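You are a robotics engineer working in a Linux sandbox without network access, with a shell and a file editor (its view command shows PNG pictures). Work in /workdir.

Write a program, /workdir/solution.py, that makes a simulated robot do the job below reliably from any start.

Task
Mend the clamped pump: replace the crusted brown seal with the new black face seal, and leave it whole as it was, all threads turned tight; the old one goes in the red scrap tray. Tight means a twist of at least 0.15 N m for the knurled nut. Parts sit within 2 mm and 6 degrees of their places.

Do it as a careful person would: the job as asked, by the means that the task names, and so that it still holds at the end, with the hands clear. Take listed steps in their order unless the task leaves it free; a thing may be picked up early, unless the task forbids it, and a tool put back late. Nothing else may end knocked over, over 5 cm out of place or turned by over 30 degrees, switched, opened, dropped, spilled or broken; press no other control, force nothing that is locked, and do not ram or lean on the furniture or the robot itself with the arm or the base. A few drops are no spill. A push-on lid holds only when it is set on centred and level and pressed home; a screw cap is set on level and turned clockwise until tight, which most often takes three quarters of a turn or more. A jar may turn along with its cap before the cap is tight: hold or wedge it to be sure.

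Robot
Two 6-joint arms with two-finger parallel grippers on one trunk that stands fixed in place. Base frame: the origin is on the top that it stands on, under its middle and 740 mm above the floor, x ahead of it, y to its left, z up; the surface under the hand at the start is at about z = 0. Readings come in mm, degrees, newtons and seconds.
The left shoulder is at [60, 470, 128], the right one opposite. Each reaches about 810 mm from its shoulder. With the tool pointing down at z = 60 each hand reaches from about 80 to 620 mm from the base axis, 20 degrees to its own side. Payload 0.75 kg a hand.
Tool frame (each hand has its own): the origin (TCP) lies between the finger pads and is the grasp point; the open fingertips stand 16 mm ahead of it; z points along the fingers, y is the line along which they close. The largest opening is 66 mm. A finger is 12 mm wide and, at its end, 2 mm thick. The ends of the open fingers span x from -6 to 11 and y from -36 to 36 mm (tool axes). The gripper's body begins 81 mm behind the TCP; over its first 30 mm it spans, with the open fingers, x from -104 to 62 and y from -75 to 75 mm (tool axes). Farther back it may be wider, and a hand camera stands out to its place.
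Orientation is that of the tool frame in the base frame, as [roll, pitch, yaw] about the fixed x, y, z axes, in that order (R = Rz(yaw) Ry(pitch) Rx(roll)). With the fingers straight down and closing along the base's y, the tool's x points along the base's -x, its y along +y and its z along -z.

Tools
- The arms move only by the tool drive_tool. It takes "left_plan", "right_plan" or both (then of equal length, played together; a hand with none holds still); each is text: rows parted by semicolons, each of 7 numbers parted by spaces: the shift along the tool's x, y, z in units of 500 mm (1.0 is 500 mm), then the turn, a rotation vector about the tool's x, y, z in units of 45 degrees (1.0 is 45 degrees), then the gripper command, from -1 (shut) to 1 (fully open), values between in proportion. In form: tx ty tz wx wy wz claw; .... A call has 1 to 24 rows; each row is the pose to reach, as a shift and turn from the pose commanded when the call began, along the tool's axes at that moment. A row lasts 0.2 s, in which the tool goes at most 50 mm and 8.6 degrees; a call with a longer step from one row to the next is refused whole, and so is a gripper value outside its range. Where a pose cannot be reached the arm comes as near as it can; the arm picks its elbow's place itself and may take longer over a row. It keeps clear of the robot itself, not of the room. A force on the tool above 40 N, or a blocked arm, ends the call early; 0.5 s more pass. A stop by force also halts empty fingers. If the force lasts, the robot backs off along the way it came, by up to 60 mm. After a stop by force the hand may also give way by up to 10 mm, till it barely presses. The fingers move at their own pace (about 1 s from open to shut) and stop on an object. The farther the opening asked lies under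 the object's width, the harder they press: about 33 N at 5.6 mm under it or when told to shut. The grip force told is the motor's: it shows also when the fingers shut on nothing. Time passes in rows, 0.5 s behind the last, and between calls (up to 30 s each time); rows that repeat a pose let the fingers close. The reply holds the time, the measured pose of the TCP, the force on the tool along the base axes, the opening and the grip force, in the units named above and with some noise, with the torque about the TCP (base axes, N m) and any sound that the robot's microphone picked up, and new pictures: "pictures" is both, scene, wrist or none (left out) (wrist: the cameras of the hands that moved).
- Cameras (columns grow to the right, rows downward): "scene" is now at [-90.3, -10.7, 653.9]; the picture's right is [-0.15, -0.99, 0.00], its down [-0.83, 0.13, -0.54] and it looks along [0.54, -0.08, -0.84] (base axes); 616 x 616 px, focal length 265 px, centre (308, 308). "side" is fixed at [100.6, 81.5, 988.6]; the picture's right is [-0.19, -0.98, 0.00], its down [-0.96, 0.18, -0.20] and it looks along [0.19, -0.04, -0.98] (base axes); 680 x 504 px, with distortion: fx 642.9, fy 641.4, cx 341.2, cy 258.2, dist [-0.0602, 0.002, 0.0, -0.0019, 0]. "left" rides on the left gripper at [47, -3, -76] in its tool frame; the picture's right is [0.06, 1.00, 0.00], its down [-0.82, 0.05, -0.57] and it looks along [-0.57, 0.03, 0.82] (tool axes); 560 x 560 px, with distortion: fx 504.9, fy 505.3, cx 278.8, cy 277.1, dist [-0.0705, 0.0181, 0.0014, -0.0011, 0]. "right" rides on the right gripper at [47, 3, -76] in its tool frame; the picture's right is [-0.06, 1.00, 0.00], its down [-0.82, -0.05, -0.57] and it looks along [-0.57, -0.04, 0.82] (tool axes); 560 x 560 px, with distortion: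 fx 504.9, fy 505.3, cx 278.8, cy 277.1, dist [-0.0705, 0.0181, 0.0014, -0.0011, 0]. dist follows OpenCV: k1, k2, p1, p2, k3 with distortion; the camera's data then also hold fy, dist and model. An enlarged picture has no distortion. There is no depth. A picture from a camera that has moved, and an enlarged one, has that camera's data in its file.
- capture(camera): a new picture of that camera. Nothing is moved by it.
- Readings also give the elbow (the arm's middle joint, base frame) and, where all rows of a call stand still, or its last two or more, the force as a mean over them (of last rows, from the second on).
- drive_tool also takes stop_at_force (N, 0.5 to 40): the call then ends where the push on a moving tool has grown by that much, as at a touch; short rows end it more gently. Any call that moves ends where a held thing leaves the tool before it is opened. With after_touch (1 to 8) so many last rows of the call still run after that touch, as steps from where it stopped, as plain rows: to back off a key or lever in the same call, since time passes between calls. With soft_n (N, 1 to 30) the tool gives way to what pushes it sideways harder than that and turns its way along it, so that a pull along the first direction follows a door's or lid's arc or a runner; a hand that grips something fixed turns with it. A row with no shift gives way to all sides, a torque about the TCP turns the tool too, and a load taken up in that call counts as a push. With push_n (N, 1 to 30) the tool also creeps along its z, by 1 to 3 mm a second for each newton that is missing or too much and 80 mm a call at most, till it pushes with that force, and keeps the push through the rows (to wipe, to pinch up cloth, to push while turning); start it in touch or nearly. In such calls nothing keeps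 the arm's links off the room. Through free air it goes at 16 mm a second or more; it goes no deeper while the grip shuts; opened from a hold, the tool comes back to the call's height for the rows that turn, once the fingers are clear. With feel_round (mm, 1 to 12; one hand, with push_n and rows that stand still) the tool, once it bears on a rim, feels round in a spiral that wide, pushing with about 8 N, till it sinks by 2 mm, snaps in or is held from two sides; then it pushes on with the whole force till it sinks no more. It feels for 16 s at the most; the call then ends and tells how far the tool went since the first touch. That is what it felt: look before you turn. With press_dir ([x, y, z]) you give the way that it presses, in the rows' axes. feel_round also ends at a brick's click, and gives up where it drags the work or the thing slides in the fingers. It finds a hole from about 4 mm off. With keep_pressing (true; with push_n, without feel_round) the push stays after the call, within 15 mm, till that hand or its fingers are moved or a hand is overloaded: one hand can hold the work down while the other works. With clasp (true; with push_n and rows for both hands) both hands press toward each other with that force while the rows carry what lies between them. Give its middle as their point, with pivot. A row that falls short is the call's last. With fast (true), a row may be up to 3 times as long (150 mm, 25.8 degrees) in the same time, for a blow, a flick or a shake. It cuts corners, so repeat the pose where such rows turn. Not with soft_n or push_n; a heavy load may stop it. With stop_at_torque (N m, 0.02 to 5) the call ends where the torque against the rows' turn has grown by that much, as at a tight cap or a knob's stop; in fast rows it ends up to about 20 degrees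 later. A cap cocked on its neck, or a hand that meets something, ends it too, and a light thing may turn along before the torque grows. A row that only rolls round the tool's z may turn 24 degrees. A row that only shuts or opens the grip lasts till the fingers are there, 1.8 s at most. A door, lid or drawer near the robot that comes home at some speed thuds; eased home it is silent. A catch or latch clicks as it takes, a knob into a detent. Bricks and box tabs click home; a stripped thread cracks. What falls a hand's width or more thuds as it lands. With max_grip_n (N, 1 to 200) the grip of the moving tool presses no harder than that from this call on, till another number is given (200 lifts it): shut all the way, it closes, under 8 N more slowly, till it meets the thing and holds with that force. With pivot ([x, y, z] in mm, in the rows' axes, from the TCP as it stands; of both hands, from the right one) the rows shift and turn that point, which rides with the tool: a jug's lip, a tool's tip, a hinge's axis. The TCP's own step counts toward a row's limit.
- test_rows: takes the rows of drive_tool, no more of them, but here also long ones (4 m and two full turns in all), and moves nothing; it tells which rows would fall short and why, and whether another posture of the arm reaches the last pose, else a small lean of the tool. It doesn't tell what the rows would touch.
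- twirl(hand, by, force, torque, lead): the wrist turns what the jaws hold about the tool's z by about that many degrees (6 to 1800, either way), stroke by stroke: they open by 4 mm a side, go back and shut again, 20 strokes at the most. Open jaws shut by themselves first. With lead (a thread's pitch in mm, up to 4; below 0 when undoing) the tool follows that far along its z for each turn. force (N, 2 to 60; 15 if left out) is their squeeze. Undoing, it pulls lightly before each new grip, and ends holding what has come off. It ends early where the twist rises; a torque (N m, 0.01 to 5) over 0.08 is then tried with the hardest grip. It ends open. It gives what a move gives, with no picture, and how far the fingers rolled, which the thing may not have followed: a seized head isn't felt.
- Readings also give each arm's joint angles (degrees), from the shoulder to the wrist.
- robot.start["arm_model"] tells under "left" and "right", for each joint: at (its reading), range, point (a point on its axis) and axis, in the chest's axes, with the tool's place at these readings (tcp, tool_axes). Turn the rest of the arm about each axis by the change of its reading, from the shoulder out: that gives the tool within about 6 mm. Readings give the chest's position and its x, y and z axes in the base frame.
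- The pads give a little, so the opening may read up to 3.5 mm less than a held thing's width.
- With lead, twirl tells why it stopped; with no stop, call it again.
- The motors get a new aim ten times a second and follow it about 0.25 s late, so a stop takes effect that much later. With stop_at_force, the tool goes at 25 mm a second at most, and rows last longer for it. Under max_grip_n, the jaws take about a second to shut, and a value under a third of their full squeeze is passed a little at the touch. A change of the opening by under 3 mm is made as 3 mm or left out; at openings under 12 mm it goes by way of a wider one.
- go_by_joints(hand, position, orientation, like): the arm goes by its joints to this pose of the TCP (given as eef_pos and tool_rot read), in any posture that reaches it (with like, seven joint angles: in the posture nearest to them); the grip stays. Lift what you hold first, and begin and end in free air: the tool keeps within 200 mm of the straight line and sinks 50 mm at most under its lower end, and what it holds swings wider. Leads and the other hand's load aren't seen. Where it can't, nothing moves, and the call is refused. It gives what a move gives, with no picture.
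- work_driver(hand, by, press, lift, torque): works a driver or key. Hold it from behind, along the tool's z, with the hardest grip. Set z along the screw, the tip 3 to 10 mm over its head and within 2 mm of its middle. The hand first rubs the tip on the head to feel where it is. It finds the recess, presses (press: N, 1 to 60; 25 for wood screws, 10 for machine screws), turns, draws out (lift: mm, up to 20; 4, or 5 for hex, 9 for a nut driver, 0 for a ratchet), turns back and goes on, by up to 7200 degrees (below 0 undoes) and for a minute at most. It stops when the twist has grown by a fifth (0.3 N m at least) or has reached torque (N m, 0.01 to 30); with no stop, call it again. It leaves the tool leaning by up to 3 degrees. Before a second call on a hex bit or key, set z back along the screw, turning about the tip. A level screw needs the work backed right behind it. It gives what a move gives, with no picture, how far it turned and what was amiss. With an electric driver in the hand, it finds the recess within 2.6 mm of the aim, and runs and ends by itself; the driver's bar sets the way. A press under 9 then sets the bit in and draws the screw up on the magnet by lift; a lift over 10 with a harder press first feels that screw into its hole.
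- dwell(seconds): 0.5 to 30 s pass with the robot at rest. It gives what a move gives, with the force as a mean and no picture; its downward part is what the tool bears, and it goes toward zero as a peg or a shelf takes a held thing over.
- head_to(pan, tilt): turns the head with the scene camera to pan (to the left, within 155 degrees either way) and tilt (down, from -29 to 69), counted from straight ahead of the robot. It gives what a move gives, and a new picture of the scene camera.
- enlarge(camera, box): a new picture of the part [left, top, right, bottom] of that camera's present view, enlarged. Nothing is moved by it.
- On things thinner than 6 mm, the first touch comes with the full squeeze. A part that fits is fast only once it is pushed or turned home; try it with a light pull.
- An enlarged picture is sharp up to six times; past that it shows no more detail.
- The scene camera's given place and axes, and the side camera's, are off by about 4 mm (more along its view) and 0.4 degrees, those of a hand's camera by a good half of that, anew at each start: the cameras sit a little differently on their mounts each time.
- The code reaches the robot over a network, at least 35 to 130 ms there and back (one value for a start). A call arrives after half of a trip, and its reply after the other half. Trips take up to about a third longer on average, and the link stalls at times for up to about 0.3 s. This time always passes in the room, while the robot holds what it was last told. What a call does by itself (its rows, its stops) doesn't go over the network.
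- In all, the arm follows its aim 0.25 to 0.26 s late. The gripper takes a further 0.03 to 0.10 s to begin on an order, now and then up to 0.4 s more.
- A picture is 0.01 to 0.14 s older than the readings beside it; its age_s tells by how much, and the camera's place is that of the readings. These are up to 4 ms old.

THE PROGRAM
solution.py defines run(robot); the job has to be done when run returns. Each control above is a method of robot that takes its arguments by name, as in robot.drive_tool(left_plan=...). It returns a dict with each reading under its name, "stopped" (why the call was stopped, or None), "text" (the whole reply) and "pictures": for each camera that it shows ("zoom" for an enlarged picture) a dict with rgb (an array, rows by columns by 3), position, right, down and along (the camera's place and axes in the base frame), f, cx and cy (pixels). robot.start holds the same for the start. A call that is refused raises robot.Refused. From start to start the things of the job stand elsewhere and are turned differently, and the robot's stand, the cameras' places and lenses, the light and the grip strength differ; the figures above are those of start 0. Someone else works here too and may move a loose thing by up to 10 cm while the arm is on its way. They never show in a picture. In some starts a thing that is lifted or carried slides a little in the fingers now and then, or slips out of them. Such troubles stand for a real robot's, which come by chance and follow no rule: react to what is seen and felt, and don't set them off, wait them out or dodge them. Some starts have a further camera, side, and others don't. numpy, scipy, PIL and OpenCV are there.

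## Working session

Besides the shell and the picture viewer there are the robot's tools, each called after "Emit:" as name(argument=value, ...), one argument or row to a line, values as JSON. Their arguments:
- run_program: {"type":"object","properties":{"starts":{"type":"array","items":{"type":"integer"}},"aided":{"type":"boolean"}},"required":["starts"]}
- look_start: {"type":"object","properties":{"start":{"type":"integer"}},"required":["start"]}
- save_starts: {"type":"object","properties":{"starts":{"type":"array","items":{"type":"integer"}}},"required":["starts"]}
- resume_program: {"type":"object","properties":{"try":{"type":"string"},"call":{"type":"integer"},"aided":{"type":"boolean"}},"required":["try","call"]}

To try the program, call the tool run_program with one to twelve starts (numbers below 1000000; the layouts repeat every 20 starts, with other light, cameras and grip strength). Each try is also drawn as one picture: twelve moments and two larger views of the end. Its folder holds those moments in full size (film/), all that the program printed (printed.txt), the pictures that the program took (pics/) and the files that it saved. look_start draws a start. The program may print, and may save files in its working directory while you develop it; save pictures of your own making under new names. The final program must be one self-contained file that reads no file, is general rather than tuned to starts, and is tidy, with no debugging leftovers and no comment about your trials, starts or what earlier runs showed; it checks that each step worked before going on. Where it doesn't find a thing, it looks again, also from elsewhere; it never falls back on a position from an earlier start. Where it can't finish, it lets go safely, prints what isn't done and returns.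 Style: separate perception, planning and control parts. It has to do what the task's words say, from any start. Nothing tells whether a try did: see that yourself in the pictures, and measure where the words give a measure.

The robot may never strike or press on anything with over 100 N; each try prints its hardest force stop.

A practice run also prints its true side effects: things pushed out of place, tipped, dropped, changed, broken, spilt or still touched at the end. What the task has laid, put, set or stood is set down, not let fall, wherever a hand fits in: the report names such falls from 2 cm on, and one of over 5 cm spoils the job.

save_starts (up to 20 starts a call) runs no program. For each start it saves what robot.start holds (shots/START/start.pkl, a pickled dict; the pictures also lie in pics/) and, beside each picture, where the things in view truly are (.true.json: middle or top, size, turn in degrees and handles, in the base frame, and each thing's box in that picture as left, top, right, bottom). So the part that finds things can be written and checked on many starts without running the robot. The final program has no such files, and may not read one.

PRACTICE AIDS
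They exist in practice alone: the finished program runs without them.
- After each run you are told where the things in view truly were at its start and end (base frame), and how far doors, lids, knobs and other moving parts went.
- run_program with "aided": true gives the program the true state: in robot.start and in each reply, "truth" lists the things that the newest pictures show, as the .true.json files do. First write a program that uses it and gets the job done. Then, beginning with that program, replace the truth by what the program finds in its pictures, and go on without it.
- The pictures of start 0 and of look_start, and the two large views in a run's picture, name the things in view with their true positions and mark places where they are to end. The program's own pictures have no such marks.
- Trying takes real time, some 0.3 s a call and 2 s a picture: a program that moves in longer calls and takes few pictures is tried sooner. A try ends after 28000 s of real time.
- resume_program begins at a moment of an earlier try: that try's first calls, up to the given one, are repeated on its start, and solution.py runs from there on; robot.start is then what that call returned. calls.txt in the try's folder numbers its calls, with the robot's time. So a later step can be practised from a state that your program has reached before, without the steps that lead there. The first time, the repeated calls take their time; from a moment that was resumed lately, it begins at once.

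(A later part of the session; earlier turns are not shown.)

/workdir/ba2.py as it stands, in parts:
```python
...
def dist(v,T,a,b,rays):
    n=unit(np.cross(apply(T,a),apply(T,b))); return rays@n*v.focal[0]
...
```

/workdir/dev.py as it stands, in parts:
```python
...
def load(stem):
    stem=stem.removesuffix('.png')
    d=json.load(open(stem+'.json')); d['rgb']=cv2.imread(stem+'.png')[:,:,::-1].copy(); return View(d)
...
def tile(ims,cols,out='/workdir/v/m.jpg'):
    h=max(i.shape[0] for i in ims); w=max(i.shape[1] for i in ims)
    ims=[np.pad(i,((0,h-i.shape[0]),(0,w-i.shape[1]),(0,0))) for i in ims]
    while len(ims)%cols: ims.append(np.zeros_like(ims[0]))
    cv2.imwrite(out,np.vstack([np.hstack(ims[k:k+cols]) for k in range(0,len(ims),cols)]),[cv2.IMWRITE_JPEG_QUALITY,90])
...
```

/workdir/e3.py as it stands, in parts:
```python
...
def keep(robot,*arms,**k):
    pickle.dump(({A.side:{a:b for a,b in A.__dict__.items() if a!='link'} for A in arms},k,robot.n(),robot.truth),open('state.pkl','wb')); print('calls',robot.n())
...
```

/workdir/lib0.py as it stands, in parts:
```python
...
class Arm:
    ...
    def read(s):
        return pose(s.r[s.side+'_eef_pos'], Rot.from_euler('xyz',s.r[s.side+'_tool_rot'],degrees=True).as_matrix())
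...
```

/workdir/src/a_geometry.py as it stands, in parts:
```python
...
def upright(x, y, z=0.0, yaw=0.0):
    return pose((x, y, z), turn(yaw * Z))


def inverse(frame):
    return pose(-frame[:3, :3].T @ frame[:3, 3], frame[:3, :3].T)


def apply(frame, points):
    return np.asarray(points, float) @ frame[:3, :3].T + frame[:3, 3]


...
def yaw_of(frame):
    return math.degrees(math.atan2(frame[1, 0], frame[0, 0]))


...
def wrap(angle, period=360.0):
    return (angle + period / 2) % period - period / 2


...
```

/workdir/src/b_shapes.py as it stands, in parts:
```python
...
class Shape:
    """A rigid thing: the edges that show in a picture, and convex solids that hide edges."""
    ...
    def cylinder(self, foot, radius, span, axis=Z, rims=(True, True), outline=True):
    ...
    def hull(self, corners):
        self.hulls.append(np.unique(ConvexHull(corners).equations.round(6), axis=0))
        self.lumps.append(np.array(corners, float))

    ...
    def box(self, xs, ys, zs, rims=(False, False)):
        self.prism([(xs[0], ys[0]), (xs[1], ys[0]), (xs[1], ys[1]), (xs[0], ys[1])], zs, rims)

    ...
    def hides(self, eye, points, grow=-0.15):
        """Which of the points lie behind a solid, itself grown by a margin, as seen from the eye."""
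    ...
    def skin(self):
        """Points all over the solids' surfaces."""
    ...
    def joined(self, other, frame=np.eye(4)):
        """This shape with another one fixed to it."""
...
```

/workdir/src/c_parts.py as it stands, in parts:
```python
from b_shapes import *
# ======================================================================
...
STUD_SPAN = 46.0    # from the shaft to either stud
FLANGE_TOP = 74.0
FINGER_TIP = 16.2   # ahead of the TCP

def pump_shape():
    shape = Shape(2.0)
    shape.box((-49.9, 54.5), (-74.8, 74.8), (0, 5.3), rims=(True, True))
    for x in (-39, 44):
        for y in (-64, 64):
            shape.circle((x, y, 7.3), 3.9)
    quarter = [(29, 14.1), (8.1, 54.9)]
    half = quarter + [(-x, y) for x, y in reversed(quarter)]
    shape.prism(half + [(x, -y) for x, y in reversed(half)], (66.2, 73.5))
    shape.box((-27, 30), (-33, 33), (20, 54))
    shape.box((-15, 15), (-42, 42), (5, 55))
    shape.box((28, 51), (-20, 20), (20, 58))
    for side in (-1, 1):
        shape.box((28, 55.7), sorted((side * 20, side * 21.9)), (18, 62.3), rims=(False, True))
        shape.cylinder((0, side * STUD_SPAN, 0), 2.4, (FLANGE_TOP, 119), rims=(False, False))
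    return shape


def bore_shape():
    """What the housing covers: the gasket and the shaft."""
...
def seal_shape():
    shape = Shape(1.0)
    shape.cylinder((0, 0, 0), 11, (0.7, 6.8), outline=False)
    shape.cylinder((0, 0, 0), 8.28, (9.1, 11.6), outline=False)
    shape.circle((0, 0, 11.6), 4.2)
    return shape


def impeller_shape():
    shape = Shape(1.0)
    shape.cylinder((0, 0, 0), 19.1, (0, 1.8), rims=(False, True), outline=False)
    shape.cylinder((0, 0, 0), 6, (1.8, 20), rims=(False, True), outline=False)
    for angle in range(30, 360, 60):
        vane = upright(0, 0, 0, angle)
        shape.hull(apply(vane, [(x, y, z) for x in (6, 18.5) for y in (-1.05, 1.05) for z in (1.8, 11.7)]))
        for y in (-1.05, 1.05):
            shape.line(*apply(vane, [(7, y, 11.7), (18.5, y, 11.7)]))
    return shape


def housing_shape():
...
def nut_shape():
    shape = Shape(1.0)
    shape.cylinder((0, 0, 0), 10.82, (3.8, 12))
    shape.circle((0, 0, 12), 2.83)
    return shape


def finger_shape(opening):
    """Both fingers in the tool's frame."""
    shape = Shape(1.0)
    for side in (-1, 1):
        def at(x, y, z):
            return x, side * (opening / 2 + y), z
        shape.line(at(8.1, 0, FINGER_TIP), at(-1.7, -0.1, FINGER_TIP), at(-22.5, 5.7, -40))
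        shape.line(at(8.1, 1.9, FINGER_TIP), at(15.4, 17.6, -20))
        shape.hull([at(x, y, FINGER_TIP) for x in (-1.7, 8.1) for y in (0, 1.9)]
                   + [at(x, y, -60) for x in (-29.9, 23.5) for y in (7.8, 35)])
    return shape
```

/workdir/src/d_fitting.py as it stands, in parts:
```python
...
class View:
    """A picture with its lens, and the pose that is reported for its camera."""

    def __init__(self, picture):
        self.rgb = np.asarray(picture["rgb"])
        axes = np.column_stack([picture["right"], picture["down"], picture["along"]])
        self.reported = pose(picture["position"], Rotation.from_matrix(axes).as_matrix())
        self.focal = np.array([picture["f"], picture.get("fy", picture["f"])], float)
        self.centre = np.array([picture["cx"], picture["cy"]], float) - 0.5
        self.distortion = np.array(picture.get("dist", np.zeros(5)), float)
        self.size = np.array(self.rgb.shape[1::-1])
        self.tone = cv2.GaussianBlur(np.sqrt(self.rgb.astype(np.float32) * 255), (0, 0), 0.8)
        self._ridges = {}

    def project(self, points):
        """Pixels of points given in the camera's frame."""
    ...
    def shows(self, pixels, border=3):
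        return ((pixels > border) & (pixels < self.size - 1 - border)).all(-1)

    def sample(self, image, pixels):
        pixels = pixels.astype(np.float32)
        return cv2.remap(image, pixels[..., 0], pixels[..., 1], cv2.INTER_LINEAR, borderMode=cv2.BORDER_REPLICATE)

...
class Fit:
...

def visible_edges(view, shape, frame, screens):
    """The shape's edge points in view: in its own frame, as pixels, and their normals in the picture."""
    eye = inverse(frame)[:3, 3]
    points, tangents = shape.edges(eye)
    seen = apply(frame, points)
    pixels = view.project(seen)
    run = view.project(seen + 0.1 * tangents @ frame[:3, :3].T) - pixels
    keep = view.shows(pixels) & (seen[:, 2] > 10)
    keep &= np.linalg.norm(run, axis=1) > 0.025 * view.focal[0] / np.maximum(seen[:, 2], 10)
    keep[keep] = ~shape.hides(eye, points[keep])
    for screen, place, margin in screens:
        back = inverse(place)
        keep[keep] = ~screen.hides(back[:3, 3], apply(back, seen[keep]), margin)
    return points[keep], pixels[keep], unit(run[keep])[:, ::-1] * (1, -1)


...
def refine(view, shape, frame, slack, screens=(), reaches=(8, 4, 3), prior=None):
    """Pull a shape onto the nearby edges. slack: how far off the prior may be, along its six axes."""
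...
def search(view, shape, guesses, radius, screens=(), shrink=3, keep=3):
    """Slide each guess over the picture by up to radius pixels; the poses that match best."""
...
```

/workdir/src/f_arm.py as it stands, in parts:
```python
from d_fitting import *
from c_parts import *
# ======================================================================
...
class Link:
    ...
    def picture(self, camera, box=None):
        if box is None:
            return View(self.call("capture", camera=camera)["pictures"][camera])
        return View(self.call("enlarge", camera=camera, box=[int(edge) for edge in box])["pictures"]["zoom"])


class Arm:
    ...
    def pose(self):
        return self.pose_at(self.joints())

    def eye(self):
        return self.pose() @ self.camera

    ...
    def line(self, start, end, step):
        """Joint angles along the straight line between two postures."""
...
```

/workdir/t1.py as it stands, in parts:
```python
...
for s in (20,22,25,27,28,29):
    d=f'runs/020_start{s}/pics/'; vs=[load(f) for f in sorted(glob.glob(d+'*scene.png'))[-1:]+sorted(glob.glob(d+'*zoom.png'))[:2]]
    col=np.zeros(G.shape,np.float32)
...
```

View /workdir/v/m.jpg

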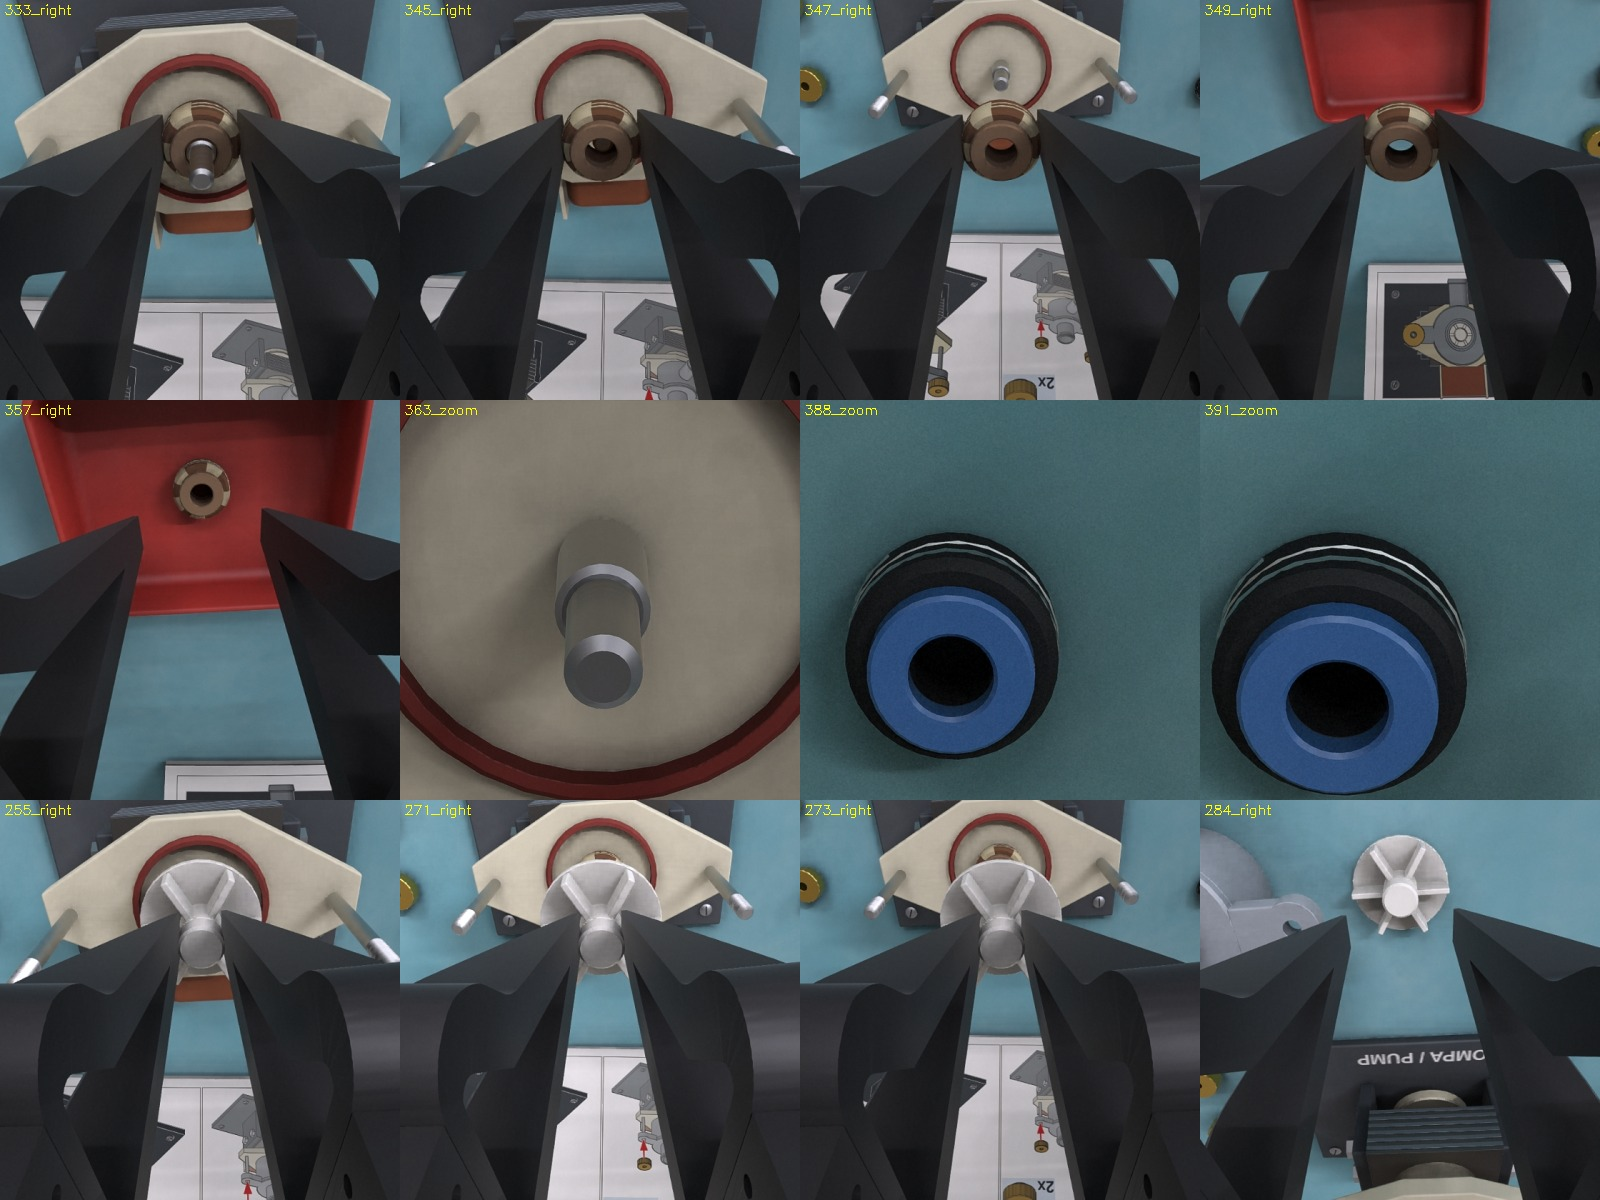

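```bash
cd /workdir; rm src/f_arm.py
python3 - <<'E'
p='src/c_parts.py'; s=open(p).read()
s=s[:s.index('def finger_shape')]
s=s.replace("shape.cylinder((0, side * STUD_SPAN, 0), 2.4, (FLANGE_TOP, 119), rims=(False, False))","shape.cylinder((0, side * STUD_SPAN, 0), 2.4, (FLANGE_TOP, 121), rims=(False, False))")
s+='''def tray_shape():
    shape = Shape(2.0)
    shape.box((-52, 52), (-42, 42), (0, TRAY_FLOOR))
    for side in (-1, 1):
        shape.box((-52, 52), sorted((side * 42, side * 45)), (0, 28))
        shape.box(sorted((side * 52, side * 55)), (-42, 42), (0, 28))
        shape.line((-45, side * 45, 28), (45, side * 45, 28))
        shape.line((side * 55, -35, 28), (side * 55, 35, 28))
    return shape


def stand_shape():
    """The robot's mast and the feet of its arms, in the base frame."""
    shape = Shape(3.0)
    shape.cylinder((0, 0, 0), 52, (0, 12))
    shape.cylinder((0, 0, 0), 42, (0, 50))
    shape.hull([(x + dx, dy, z) for x, z in ((0, 40), (-195, 430)) for dx in (-28, 28) for dy in (-28, 28)])
    for y in (-470, 470):
        shape.cylinder((60, y, 0), 115, (0, 50))
        shape.cylinder((60, y, 0), 75, (0, 190))
    return shape


def finger_shape(opening, spacing=1.0):
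    """Both fingers in the tool's frame."""
    shape = Shape(spacing)
    for side in (-1, 1):
        def at(x, y, z):
            return x, side * (opening / 2 + y), z
        shape.line(at(8.1, 0, FINGER_TIP), at(-1.7, -0.1, FINGER_TIP), at(-22.5, 5.7, -40))
        shape.line(at(8.1, 1.9, FINGER_TIP), at(15.4, 17.6, -20))
        shape.hull([at(x, y, FINGER_TIP) for x in (-1.7, 8.1) for y in (0, 1.9)]
                   + [at(x, y, -60) for x in (-29.9, 23.5) for y in (7.8, 35)])
    return shape


@lru_cache
def hand_skin(opening):
    """Points on the fingers and round the gripper's body, with some room to spare."""
    body = Shape(5.0)
    body.box((-108, 68), (-80, 80), (-125, -72))
    return np.vstack([finger_shape(opening, 2.0).skin, body.skin])


@dataclass(eq=False)
class Kind:
    """What is known of a sort of part."""
    shape: Shape
    band: tuple      # between these heights the fingers hold it
    width: float     # the gripper's reading when they do
    opening: float   # the opening with which they come and go
    entry: float     # how far above its seat it is free of the pump
    warmth: tuple    # the range of its colour, from bluish (below 0) to golden
    period: float = 0.0  # the turn after which it looks the same; 0 if it is round
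    push: float = 0.0    # the force that it is sent home with
    snaps: bool = False

    @property
    def height(self):
        return self.shape.skin[:, 2].max()


PUMP, BORE, TRAY, STAND = pump_shape(), bore_shape(), tray_shape(), stand_shape()
NUT = Kind(nut_shape(), (4, 12), 20.3, 31, 10, (0.55, 4))
HOUSING = Kind(housing_shape(), (42, 58), 26.9, 42, 33, (-0.4, 0.3), period=360, push=10)
IMPELLER = Kind(impeller_shape(), (13.3, 20), 11.7, 24, 14, (-0.25, 0.3), period=60, push=34, snaps=True)
OLD_SEAL = Kind(seal_shape(), (2.3, 7), 20.7, 32, 26, (0.15, 1.1))
NEW_SEAL = Kind(seal_shape(), (2.3, 7), 20.5, 32, 26, (-2, 0.12), push=14)


@dataclass(eq=False)
class Part:
    name: str
    kind: Kind
    seat: np.ndarray             # its place on the pump, in the pump's frame
    frame: np.ndarray = None     # where it was last seen
    mounted: bool = True         # on its shaft or stud
    lost: bool = False


'''
s=s.replace("FINGER_TIP = 16.2   # ahead of the TCP","TRAY_FLOOR = 4.0\nFINGER_TIP = 16.2   # ahead of the TCP")
open(p,'w').write(s)

p='src/d_fitting.py'; s=open(p).read()
s=s.replace("from b_shapes import *","from c_parts import *")
s=s.replace('''    """A picture with its lens, and the pose that is reported for its camera."""''','''    """A picture with its lens, its camera's pose (eye), and the things known to block its sight (screens)."""''')
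s=s.replace('''        self.reported = pose(picture["position"], Rotation.from_matrix(axes).as_matrix())
''','''        self.reported = pose(picture["position"], Rotation.from_matrix(axes).as_matrix())
        self.eye, self.screens = self.reported, []
''')
s=s.replace('''    keep[keep] = ~shape.hides(eye, points[keep])
    for screen, place, margin in screens:
        back = inverse(place)
        keep[keep] = ~screen.hides(back[:3, 3], apply(back, seen[keep]), margin)
''','''    keep[keep] = ~shape.hides(eye, points[keep])
    keep[keep] = ~screened(seen[keep], screens)
''')
s=s.replace('''def visible_edges(''','''def screened(points, screens):
    """Which points lie behind a screen: a shape and its pose. All is in the camera's frame."""
    hidden = np.zeros(len(points), bool)
    for shape, frame in screens:
        back = inverse(frame)
        hidden |= shape.hides(back[:3, 3], apply(back, points), 0.7)
    return hidden


def visible_edges(''')
s+='''def match(view, shape, guesses, radius, slack, others=()):
    """The best fit within radius (mm) of any guess. Guesses and other things' poses are in the base frame."""
    back = inverse(view.eye)
    guesses = [back @ guess for guess in guesses]
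    screens = view.screens + [(other, back @ frame) for other, frame in others]
    pixels = radius * view.focal[0] / max(apply(guesses[0], shape.points.mean(0))[2], 30)
    starts = search(view, shape, guesses, pixels, screens, max(2, math.ceil(pixels / 35)), 3 + len(guesses) // 8)
    fits = [refine(view, shape, start, slack, screens) for start in starts]
    return max(fits, key=lambda fit: fit.count * fit.share, default=Fit(guesses[0]))


def looks_like(view, kind, fit, share=0.6):
    """Whether a fit has the edges and the colour of this kind of part."""
    points = apply(fit.frame, kind.shape.skin[::5])
    pixels = view.project(points)
    pixels = pixels[view.shows(pixels) & ~screened(points, view.screens)]
    if fit.share < share or fit.count < 25 or len(pixels) < 10:
        return False
    red, _, blue = np.log(view.sample(view.rgb, pixels[None])[0] + 8.0).T
    return kind.warmth[0] < np.median(red - blue) < kind.warmth[1]


'''
open(p,'w').write(s)
E
cat > src/e_scene.py <<'E'
from d_fitting import *
# ======================================================================
# Perception: the table and what is on it
# ======================================================================

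CELL = 2.0
GRID = np.stack(np.meshgrid(np.arange(-100, 700, CELL), np.arange(-620, 620, CELL), [0.0], indexing="ij"), -1)[:, :, 0]


def cells_of(points):
    """Row and column of the grid's cell under each point."""
    return tuple(np.clip((points[..., i] - GRID[0, 0, i]) / CELL + 0.5, 0, GRID.shape[i] - 1).astype(int)
                 for i in (0, 1))


def widened(image, margin):
    size = 2 * round(margin / CELL) + 1
    return cv2.dilate(image.astype(np.float32), cv2.getStructuringElement(cv2.MORPH_ELLIPSE, (size, size)))


class Overview:
    """What pictures from one place show, laid out on the table's grid."""

    def __init__(self, views):
        self.origin = views[0].eye[:3, 3]
        self.colours, self.seen = np.zeros(GRID.shape, np.float32), np.zeros(GRID.shape[:2], bool)
        for view in views:
            points = apply(inverse(view.eye), GRID)
            pixels = view.project(points)
            inside = view.shows(pixels) & (points[..., 2] > 20)
            inside[inside] = ~screened(points[inside], view.screens)
            smooth = cv2.GaussianBlur(view.rgb.astype(np.float32), (0, 0), 1)
            self.colours[inside] = view.sample(smooth, pixels)[inside]
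            self.seen |= inside
        tones = np.log(self.colours + 8)
        light = tones.mean(2)
        tint = tones - light[..., None]
        usual = self.seen & (tint[..., 0] < np.percentile(tint[self.seen, 0], 40))
        self.bare = self.seen & (np.linalg.norm(tint - np.median(tint[usual], 0), axis=2) < 0.11)
        self.bare &= light > np.median(light[usual]) - 0.8

    def covered(self, points, margin):
        """The cells that a thing with this skin hides."""
        mask = np.zeros(self.seen.shape, bool)
        points = points[points[:, 2] < self.origin[2] - 20]
        drop = self.origin[2] / (self.origin[2] - points[:, 2:])
        mask[cells_of(self.origin + (points - self.origin) * drop)] = True
        return widened(mask, margin) > 0

    def tinted(self, hue, spread):
        hues, saturation, _ = np.moveaxis(cv2.cvtColor(self.colours, cv2.COLOR_RGB2HSV), 2, 0)
        return (abs(wrap(hues - hue)) < spread) & (saturation > 0.45) & ~self.bare

    def patches(self, mask, height, least):
        """The points of each patch of at least this area, were they at this height; the largest first."""
        _, labels, stats, _ = cv2.connectedComponentsWithStats(mask.astype(np.uint8))
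        areas = stats[1:, cv2.CC_STAT_AREA] * CELL ** 2
        return [self.origin + (GRID[labels == 1 + i] - self.origin) * (1 - height / self.origin[2])
                for i in np.argsort(-areas) if areas[i] >= least]

    def pump_guesses(self):
        """Where pairs of brass nuts are as far apart as the pump's, the nearest first."""
        nuts = [patch.mean(0) for patch in self.patches(self.tinted(42, 16), 121, 200)]
        pairs = [(a, b) for a in nuts for b in nuts if a[1] > b[1] and abs(math.dist(a, b) - 2 * STUD_SPAN) < 8]
        return [upright(*(a + b)[:2] / 2, 0, math.degrees(math.atan2(b[0] - a[0], a[1] - b[1])))
                for a, b in sorted(pairs, key=lambda pair: pair[0][0] + pair[1][0])]

    def tray_guesses(self):
        guesses = []
        for patch in self.patches(self.tinted(2, 16), 20, 4000):
            (x, y), (length, width), yaw = cv2.minAreaRect(patch[:, :2].astype(np.float32))
            guesses.append(upright(x, y, 0, yaw + 90 * (width > length)))
        return guesses


class Scene:
    """Where everything is believed to be."""

    def __init__(self):
        self.pump = self.tray = None
        self.nuts = [Part(f"{name} nut", NUT, upright(0, y, 112)) for name, y in
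                     (("left", STUD_SPAN), ("right", -STUD_SPAN))]
        self.housing = Part("housing", HOUSING, upright(0, 0, FLANGE_TOP))
        self.impeller = Part("impeller", IMPELLER, upright(0, 0, 86))
        self.old_seal = Part("old seal", OLD_SEAL, upright(0, 0, FLANGE_TOP))
        self.new_seal = Part("new seal", NEW_SEAL, upright(0, 0, FLANGE_TOP), mounted=False, lost=True)
        self.parts = [*self.nuts, self.housing, self.impeller, self.old_seal, self.new_seal]
        self.clutter = np.zeros(GRID.shape[:2])     # the heights of all that isn't of the job
        self.free = np.zeros(GRID.shape[:2], bool)  # where the table shows

    def place_pump(self, frame):
        self.pump = frame
        for part in self.parts:
            part.frame = frame @ part.seat

    def pump_shape(self):
        return PUMP.joined(HOUSING.shape, self.housing.seat) if self.housing.mounted else PUMP.joined(BORE)

    def known(self, without=()):
        """Shape and pose of each part whose place is known."""
        return [(part.kind.shape, part.frame) for part in self.parts if not part.lost and part not in without]

    def skins(self, without=()):
        things = [(STAND, np.eye(4)), (PUMP, self.pump), (BORE, self.pump), (TRAY, self.tray), *self.known(without)]
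        return np.vstack([apply(frame, shape.skin) for shape, frame in things if frame is not None])

    def strangers(self, overview):
        """The cells that show neither the table nor a known thing."""
        return overview.seen & ~overview.bare & ~overview.covered(self.skins(), 7)

    def note_clutter(self, overview):
        """Take each unknown thing to rise steeply from its near edge on."""
        mask = cv2.morphologyEx(self.strangers(overview).astype(np.uint8), cv2.MORPH_OPEN, np.ones((4, 4)))
        run = np.cumsum(mask, 0, dtype=int)
        run -= np.maximum.accumulate(np.where(mask, 0, run), 0)
        heights = np.minimum(mask * 10 + 2 * CELL * run, 270)
        self.clutter = np.maximum(heights, 0.8 * cv2.dilate(heights.astype(np.float32), np.ones((1, 21))) - 40)
        self.free = overview.bare

    def relief(self, margin, without=()):
        """The height of the highest thing within the margin of each cell."""
        heights, points = self.clutter.copy(), self.skins(without)
        np.maximum.at(heights, cells_of(points), points[:, 2])
        return widened(heights, margin)


E
cat > t2.py <<'E'
from dev import *
from e_scene import *
ims=[]
for s in range(20,30):
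    d=f'runs/020_start{s}/pics/'; zs=sorted(glob.glob(d+'*zoom.png')); vs=[load(f) for f in sorted(glob.glob(d+'*scene.png'))[-1:]+zs[:2]]
    tr={t['name']:t for t in pickle.load(open(f'runs/020_start{s}/truth.pkl','rb'))}
    t0=time.time(); o=Overview(vs); sc=Scene(); t1=time.time()
    gs=o.pump_guesses(); z=load(zs[2]); sh=sc.pump_shape()
    for n in sc.nuts: sh=sh.joined(NUT.shape,n.seat)
    f=match(z,sh,[gs[0]@upright(0,0,0,y) for y in (-4,0,4)],10,[5,5,1,.3,.3,3]); P=z.eye@f.frame
    sc.place_pump(upright(*P[:2,3],0,yaw_of(P)))
    tg=o.tray_guesses(); sc.tray=tg[0]
    ft=match(vs[2],TRAY,tg[:1],10,[5,5,1,.3,.3,3]); T=vs[2].eye@ft.frame
    ps=o.patches(sc.strangers(o),6,150)
    print(s,len(gs),gs[0][:2,3]-tr['pump impeller']['centre'][:2],'fit',P[:3,3]-tr['pump impeller']['centre']+96*Z,round(yaw_of(P),1),round(f.share,2),'tray',len(tg),tg[0][:2,3]-tr['red scrap tray']['centre'][:2],round(wrap(yaw_of(tg[0])-tr['red scrap tray']['yaw'],180),1),T[:2,3]-tr['red scrap tray']['centre'][:2],round(ft.share,2),[(p.mean(0)[:2]-tr['black face seal']['centre'][:2],len(p)) for p in ps if len(p)<2000][-1:],round(t1-t0,2),round(time.time()-t1,2))
    sc.note_clutter(o); t0=time.time(); R=sc.relief(3)
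    if s<26: ims.append(cv2.applyColorMap(np.clip(np.sqrt(R/270)*255,0,255).astype(np.uint8),cv2.COLORMAP_JET)[::-1,::-1])
print(time.time()-t0,len(hand_skin(32)),len(sc.skins()))
tile(ims,3)
E
python3 t2.py
```

```text
20 1 [3.17 5.56] fit [ 4.08  5.68 -0.91] 0.1 0.9 tray 1 [3.03 7.11] 0.2 [6.   4.97] 1.0 [(array([-256.8,  -94. ]), 44)] 0.08 0.63
21 1 [-2.45  0.06] fit [-4.84  0.04  2.51] 0.6 0.88 tray 1 [-0.65 -2.45] 0.0 [ 2.23 -4.65] 0.93 [(array([-5.7 , -0.31]), 112)] 0.08 0.2
22 1 [ 3.53 -1.44] fit [ 6.83 -1.46 -3.84] 0.1 0.9 tray 1 [ 4.77 -0.28] 0.0 [3.35 2.36] 0.86 [(array([-281.79, -268.65]), 90)] 0.07 0.21Traceback (most recent call last):
  File "/workdir/t2.py", line 15, in <module>
    print(s,len(gs),gs[0][:2,3]-tr['pump impeller']['centre'][:2],'fit',P[:3,3]-tr['pump impeller']['centre']+96*Z,round(yaw_of(P),1),round(f.share,2),'tray',len(tg),tg[0][:2,3]-tr['red scrap tray']['centre'][:2],round(wrap(yaw_of(tg[0])-tr['red scrap tray']['yaw'],180),1),T[:2,3]-tr['red scrap tray']['centre'][:2],round(ft.share,2),[(p.mean(0)[:2]-tr['black face seal']['centre'][:2],len(p)) for p in ps if len(p)<2000][-1:],round(t1-t0,2),round(time.time()-t1,2))
                                ~~^^^^^^^^^^^^^^^^^
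KeyError: 'pump impeller'
```

View /workdir/v/m.jpg

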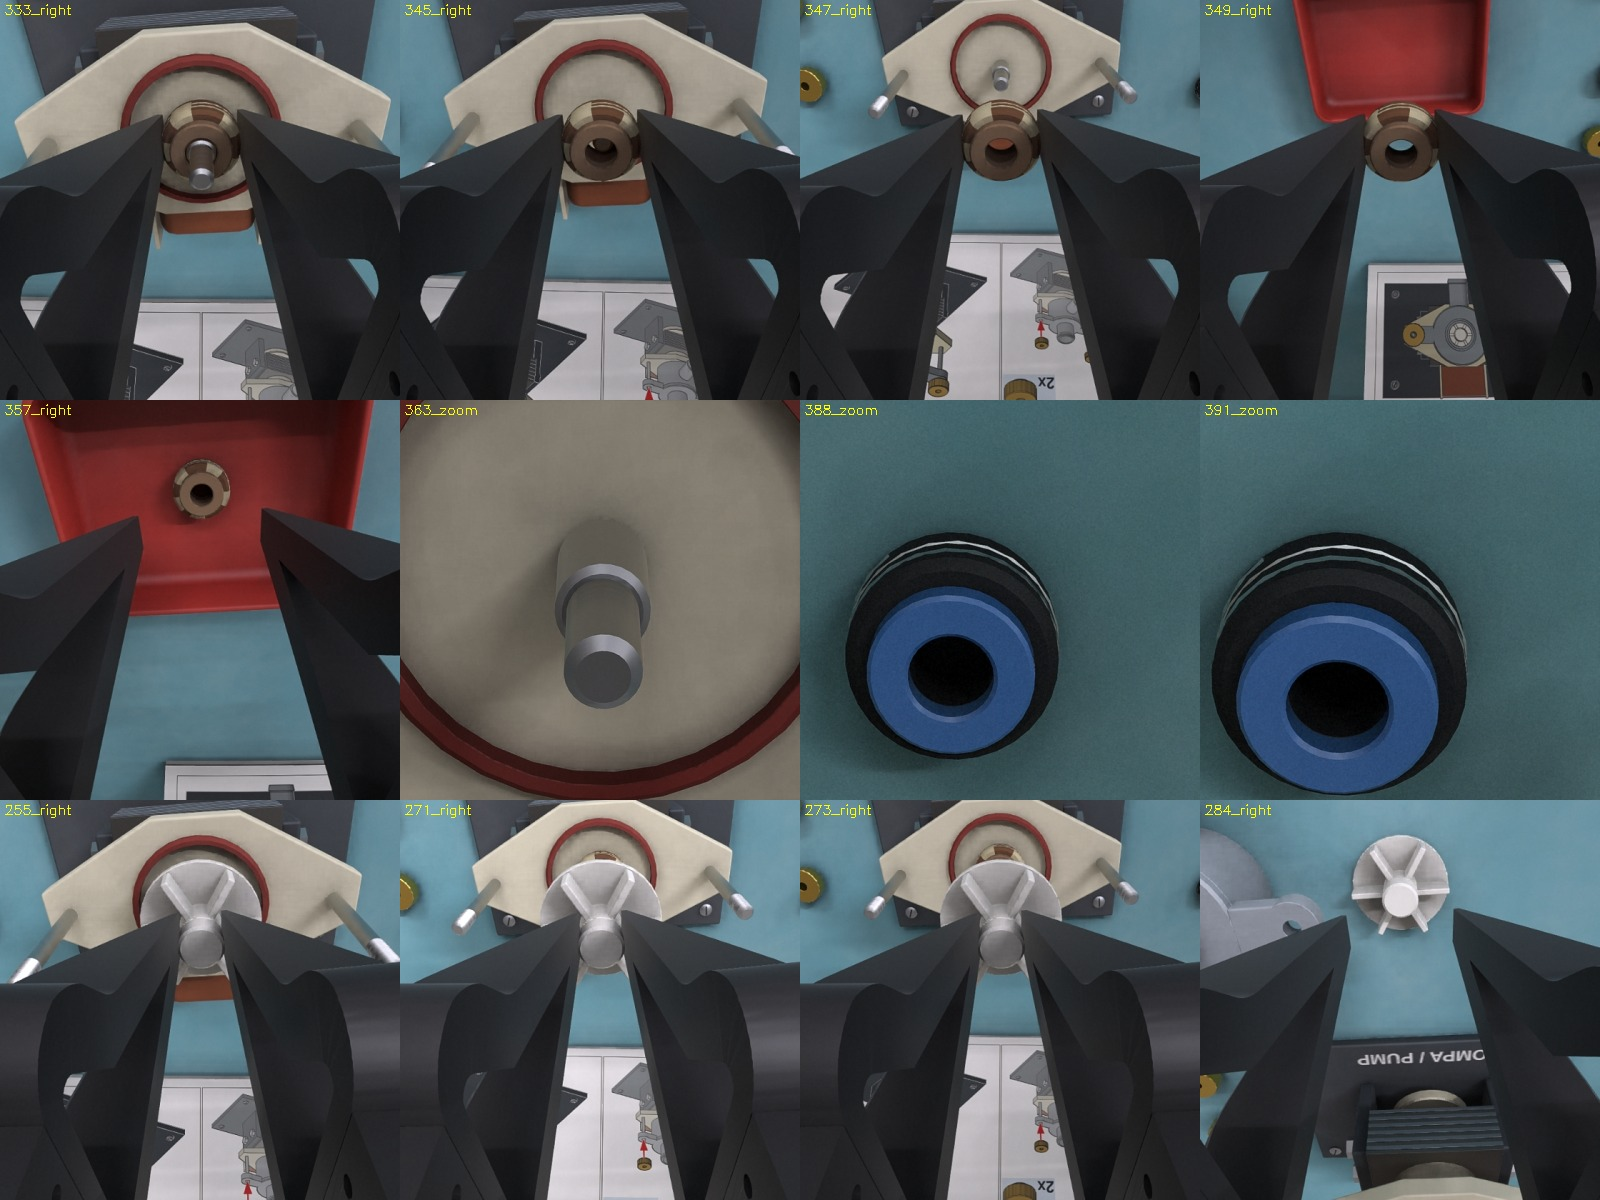

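```bash
cd /workdir; sed -i "s/    t0=time.time(); o=Overview/    tr['pump impeller']={'centre':np.array(tr['pump housing']['centre'])+(13,0,-9)}; tr.setdefault('red scrap tray',{'centre':[0,0,0],'yaw':0}); tr.setdefault('black face seal',{'centre':[0,0,0]})\n    t0=time.time(); o=Overview/; s/for p in ps if len(p)<2000\]\[-1:\]/for p in ps if len(p)<2000 and abs(p.mean(0)[1])<400]/" t2.py; python3 t2.py
```

```text
20 1 [3.17 5.56] fit [ 4.08  5.68 -0.91] 0.1 0.9 tray 1 [3.03 7.11] 0.2 [6.   4.97] 1.0 [(array([2.7 , 5.03]), 121), (array([-256.8,  -94. ]), 44)] 0.08 0.59
21 1 [-2.45  0.06] fit [-4.84  0.04  2.51] 0.6 0.88 tray 1 [-0.65 -2.45] 0.0 [ 2.23 -4.65] 0.93 [(array([442.41, 275.53]), 1620), (array([-5.7 , -0.31]), 112)] 0.08 0.2
22 1 [ 3.53 -1.44] fit [ 6.83 -1.46 -3.84] 0.1 0.9 tray 1 [ 4.77 -0.28] 0.0 [3.35 2.36] 0.86 [(array([ 1.67, -3.4 ]), 128), (array([-281.79, -268.65]), 90)] 0.08 0.21
23 1 [-4.05  2.09] fit [-1.87  2.31 -2.61] 0.1 0.91 tray 1 [-3.56  2.06] 0.0 [-5.24  4.12] 0.93 [(array([-2.6 ,  0.06]), 108)] 0.08 0.2
24 1 [-0.01 -0.01] fit [ 3.64 -0.48 -4.74] 0.1 0.87 tray 1 [0.9  2.39] 0.0 [-0.59  0.15] 0.74 [(array([-0.81, -2.  ]), 117)] 0.08 0.2
25 1 [3.93 0.74] fit [1.78 0.51 3.91] 0.1 0.92 tray 1 [ 4.93 -2.05] 0.0 [ 2.84 -2.77] 0.87 [(array([1.7 , 0.67]), 116)] 0.06 0.19
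26 2 [-0.19  2.2 ] fit [-0.16  2.48 -0.64] 0.1 0.91 tray 1 [-0.48  2.23] 0.0 [-1.58  3.88] 0.74 [(array([-1.04,  2.34]), 108)] 0.06 0.2
27 1 [2.23 3.06] fit [ 4.16  3.61 -3.64] -0.1 0.87 tray 1 [1.46 6.67] 0.0 [0.2  7.26] 0.72 [(array([2.45, 4.16]), 107)] 0.07 0.19
28 1 [-0.67 -0.27] fit [-0.81 -0.51 -0.57] 0.0 0.9 tray 1 [-1.04 -0.85] 0.0 [-2.69  0.66] 0.86 [(array([-2.43, -1.36]), 129)] 0.07 0.21
29 1 [-0.4   2.49] fit [-1.    2.03  0.77] -0.1 0.85 tray 1 [-1.61  1.09] 0.0 [0.   2.59] 0.74 [(array([-1.3 ,  2.62]), 112)] 0.07 0.22
0.0021409988403320312 3596 50817
```

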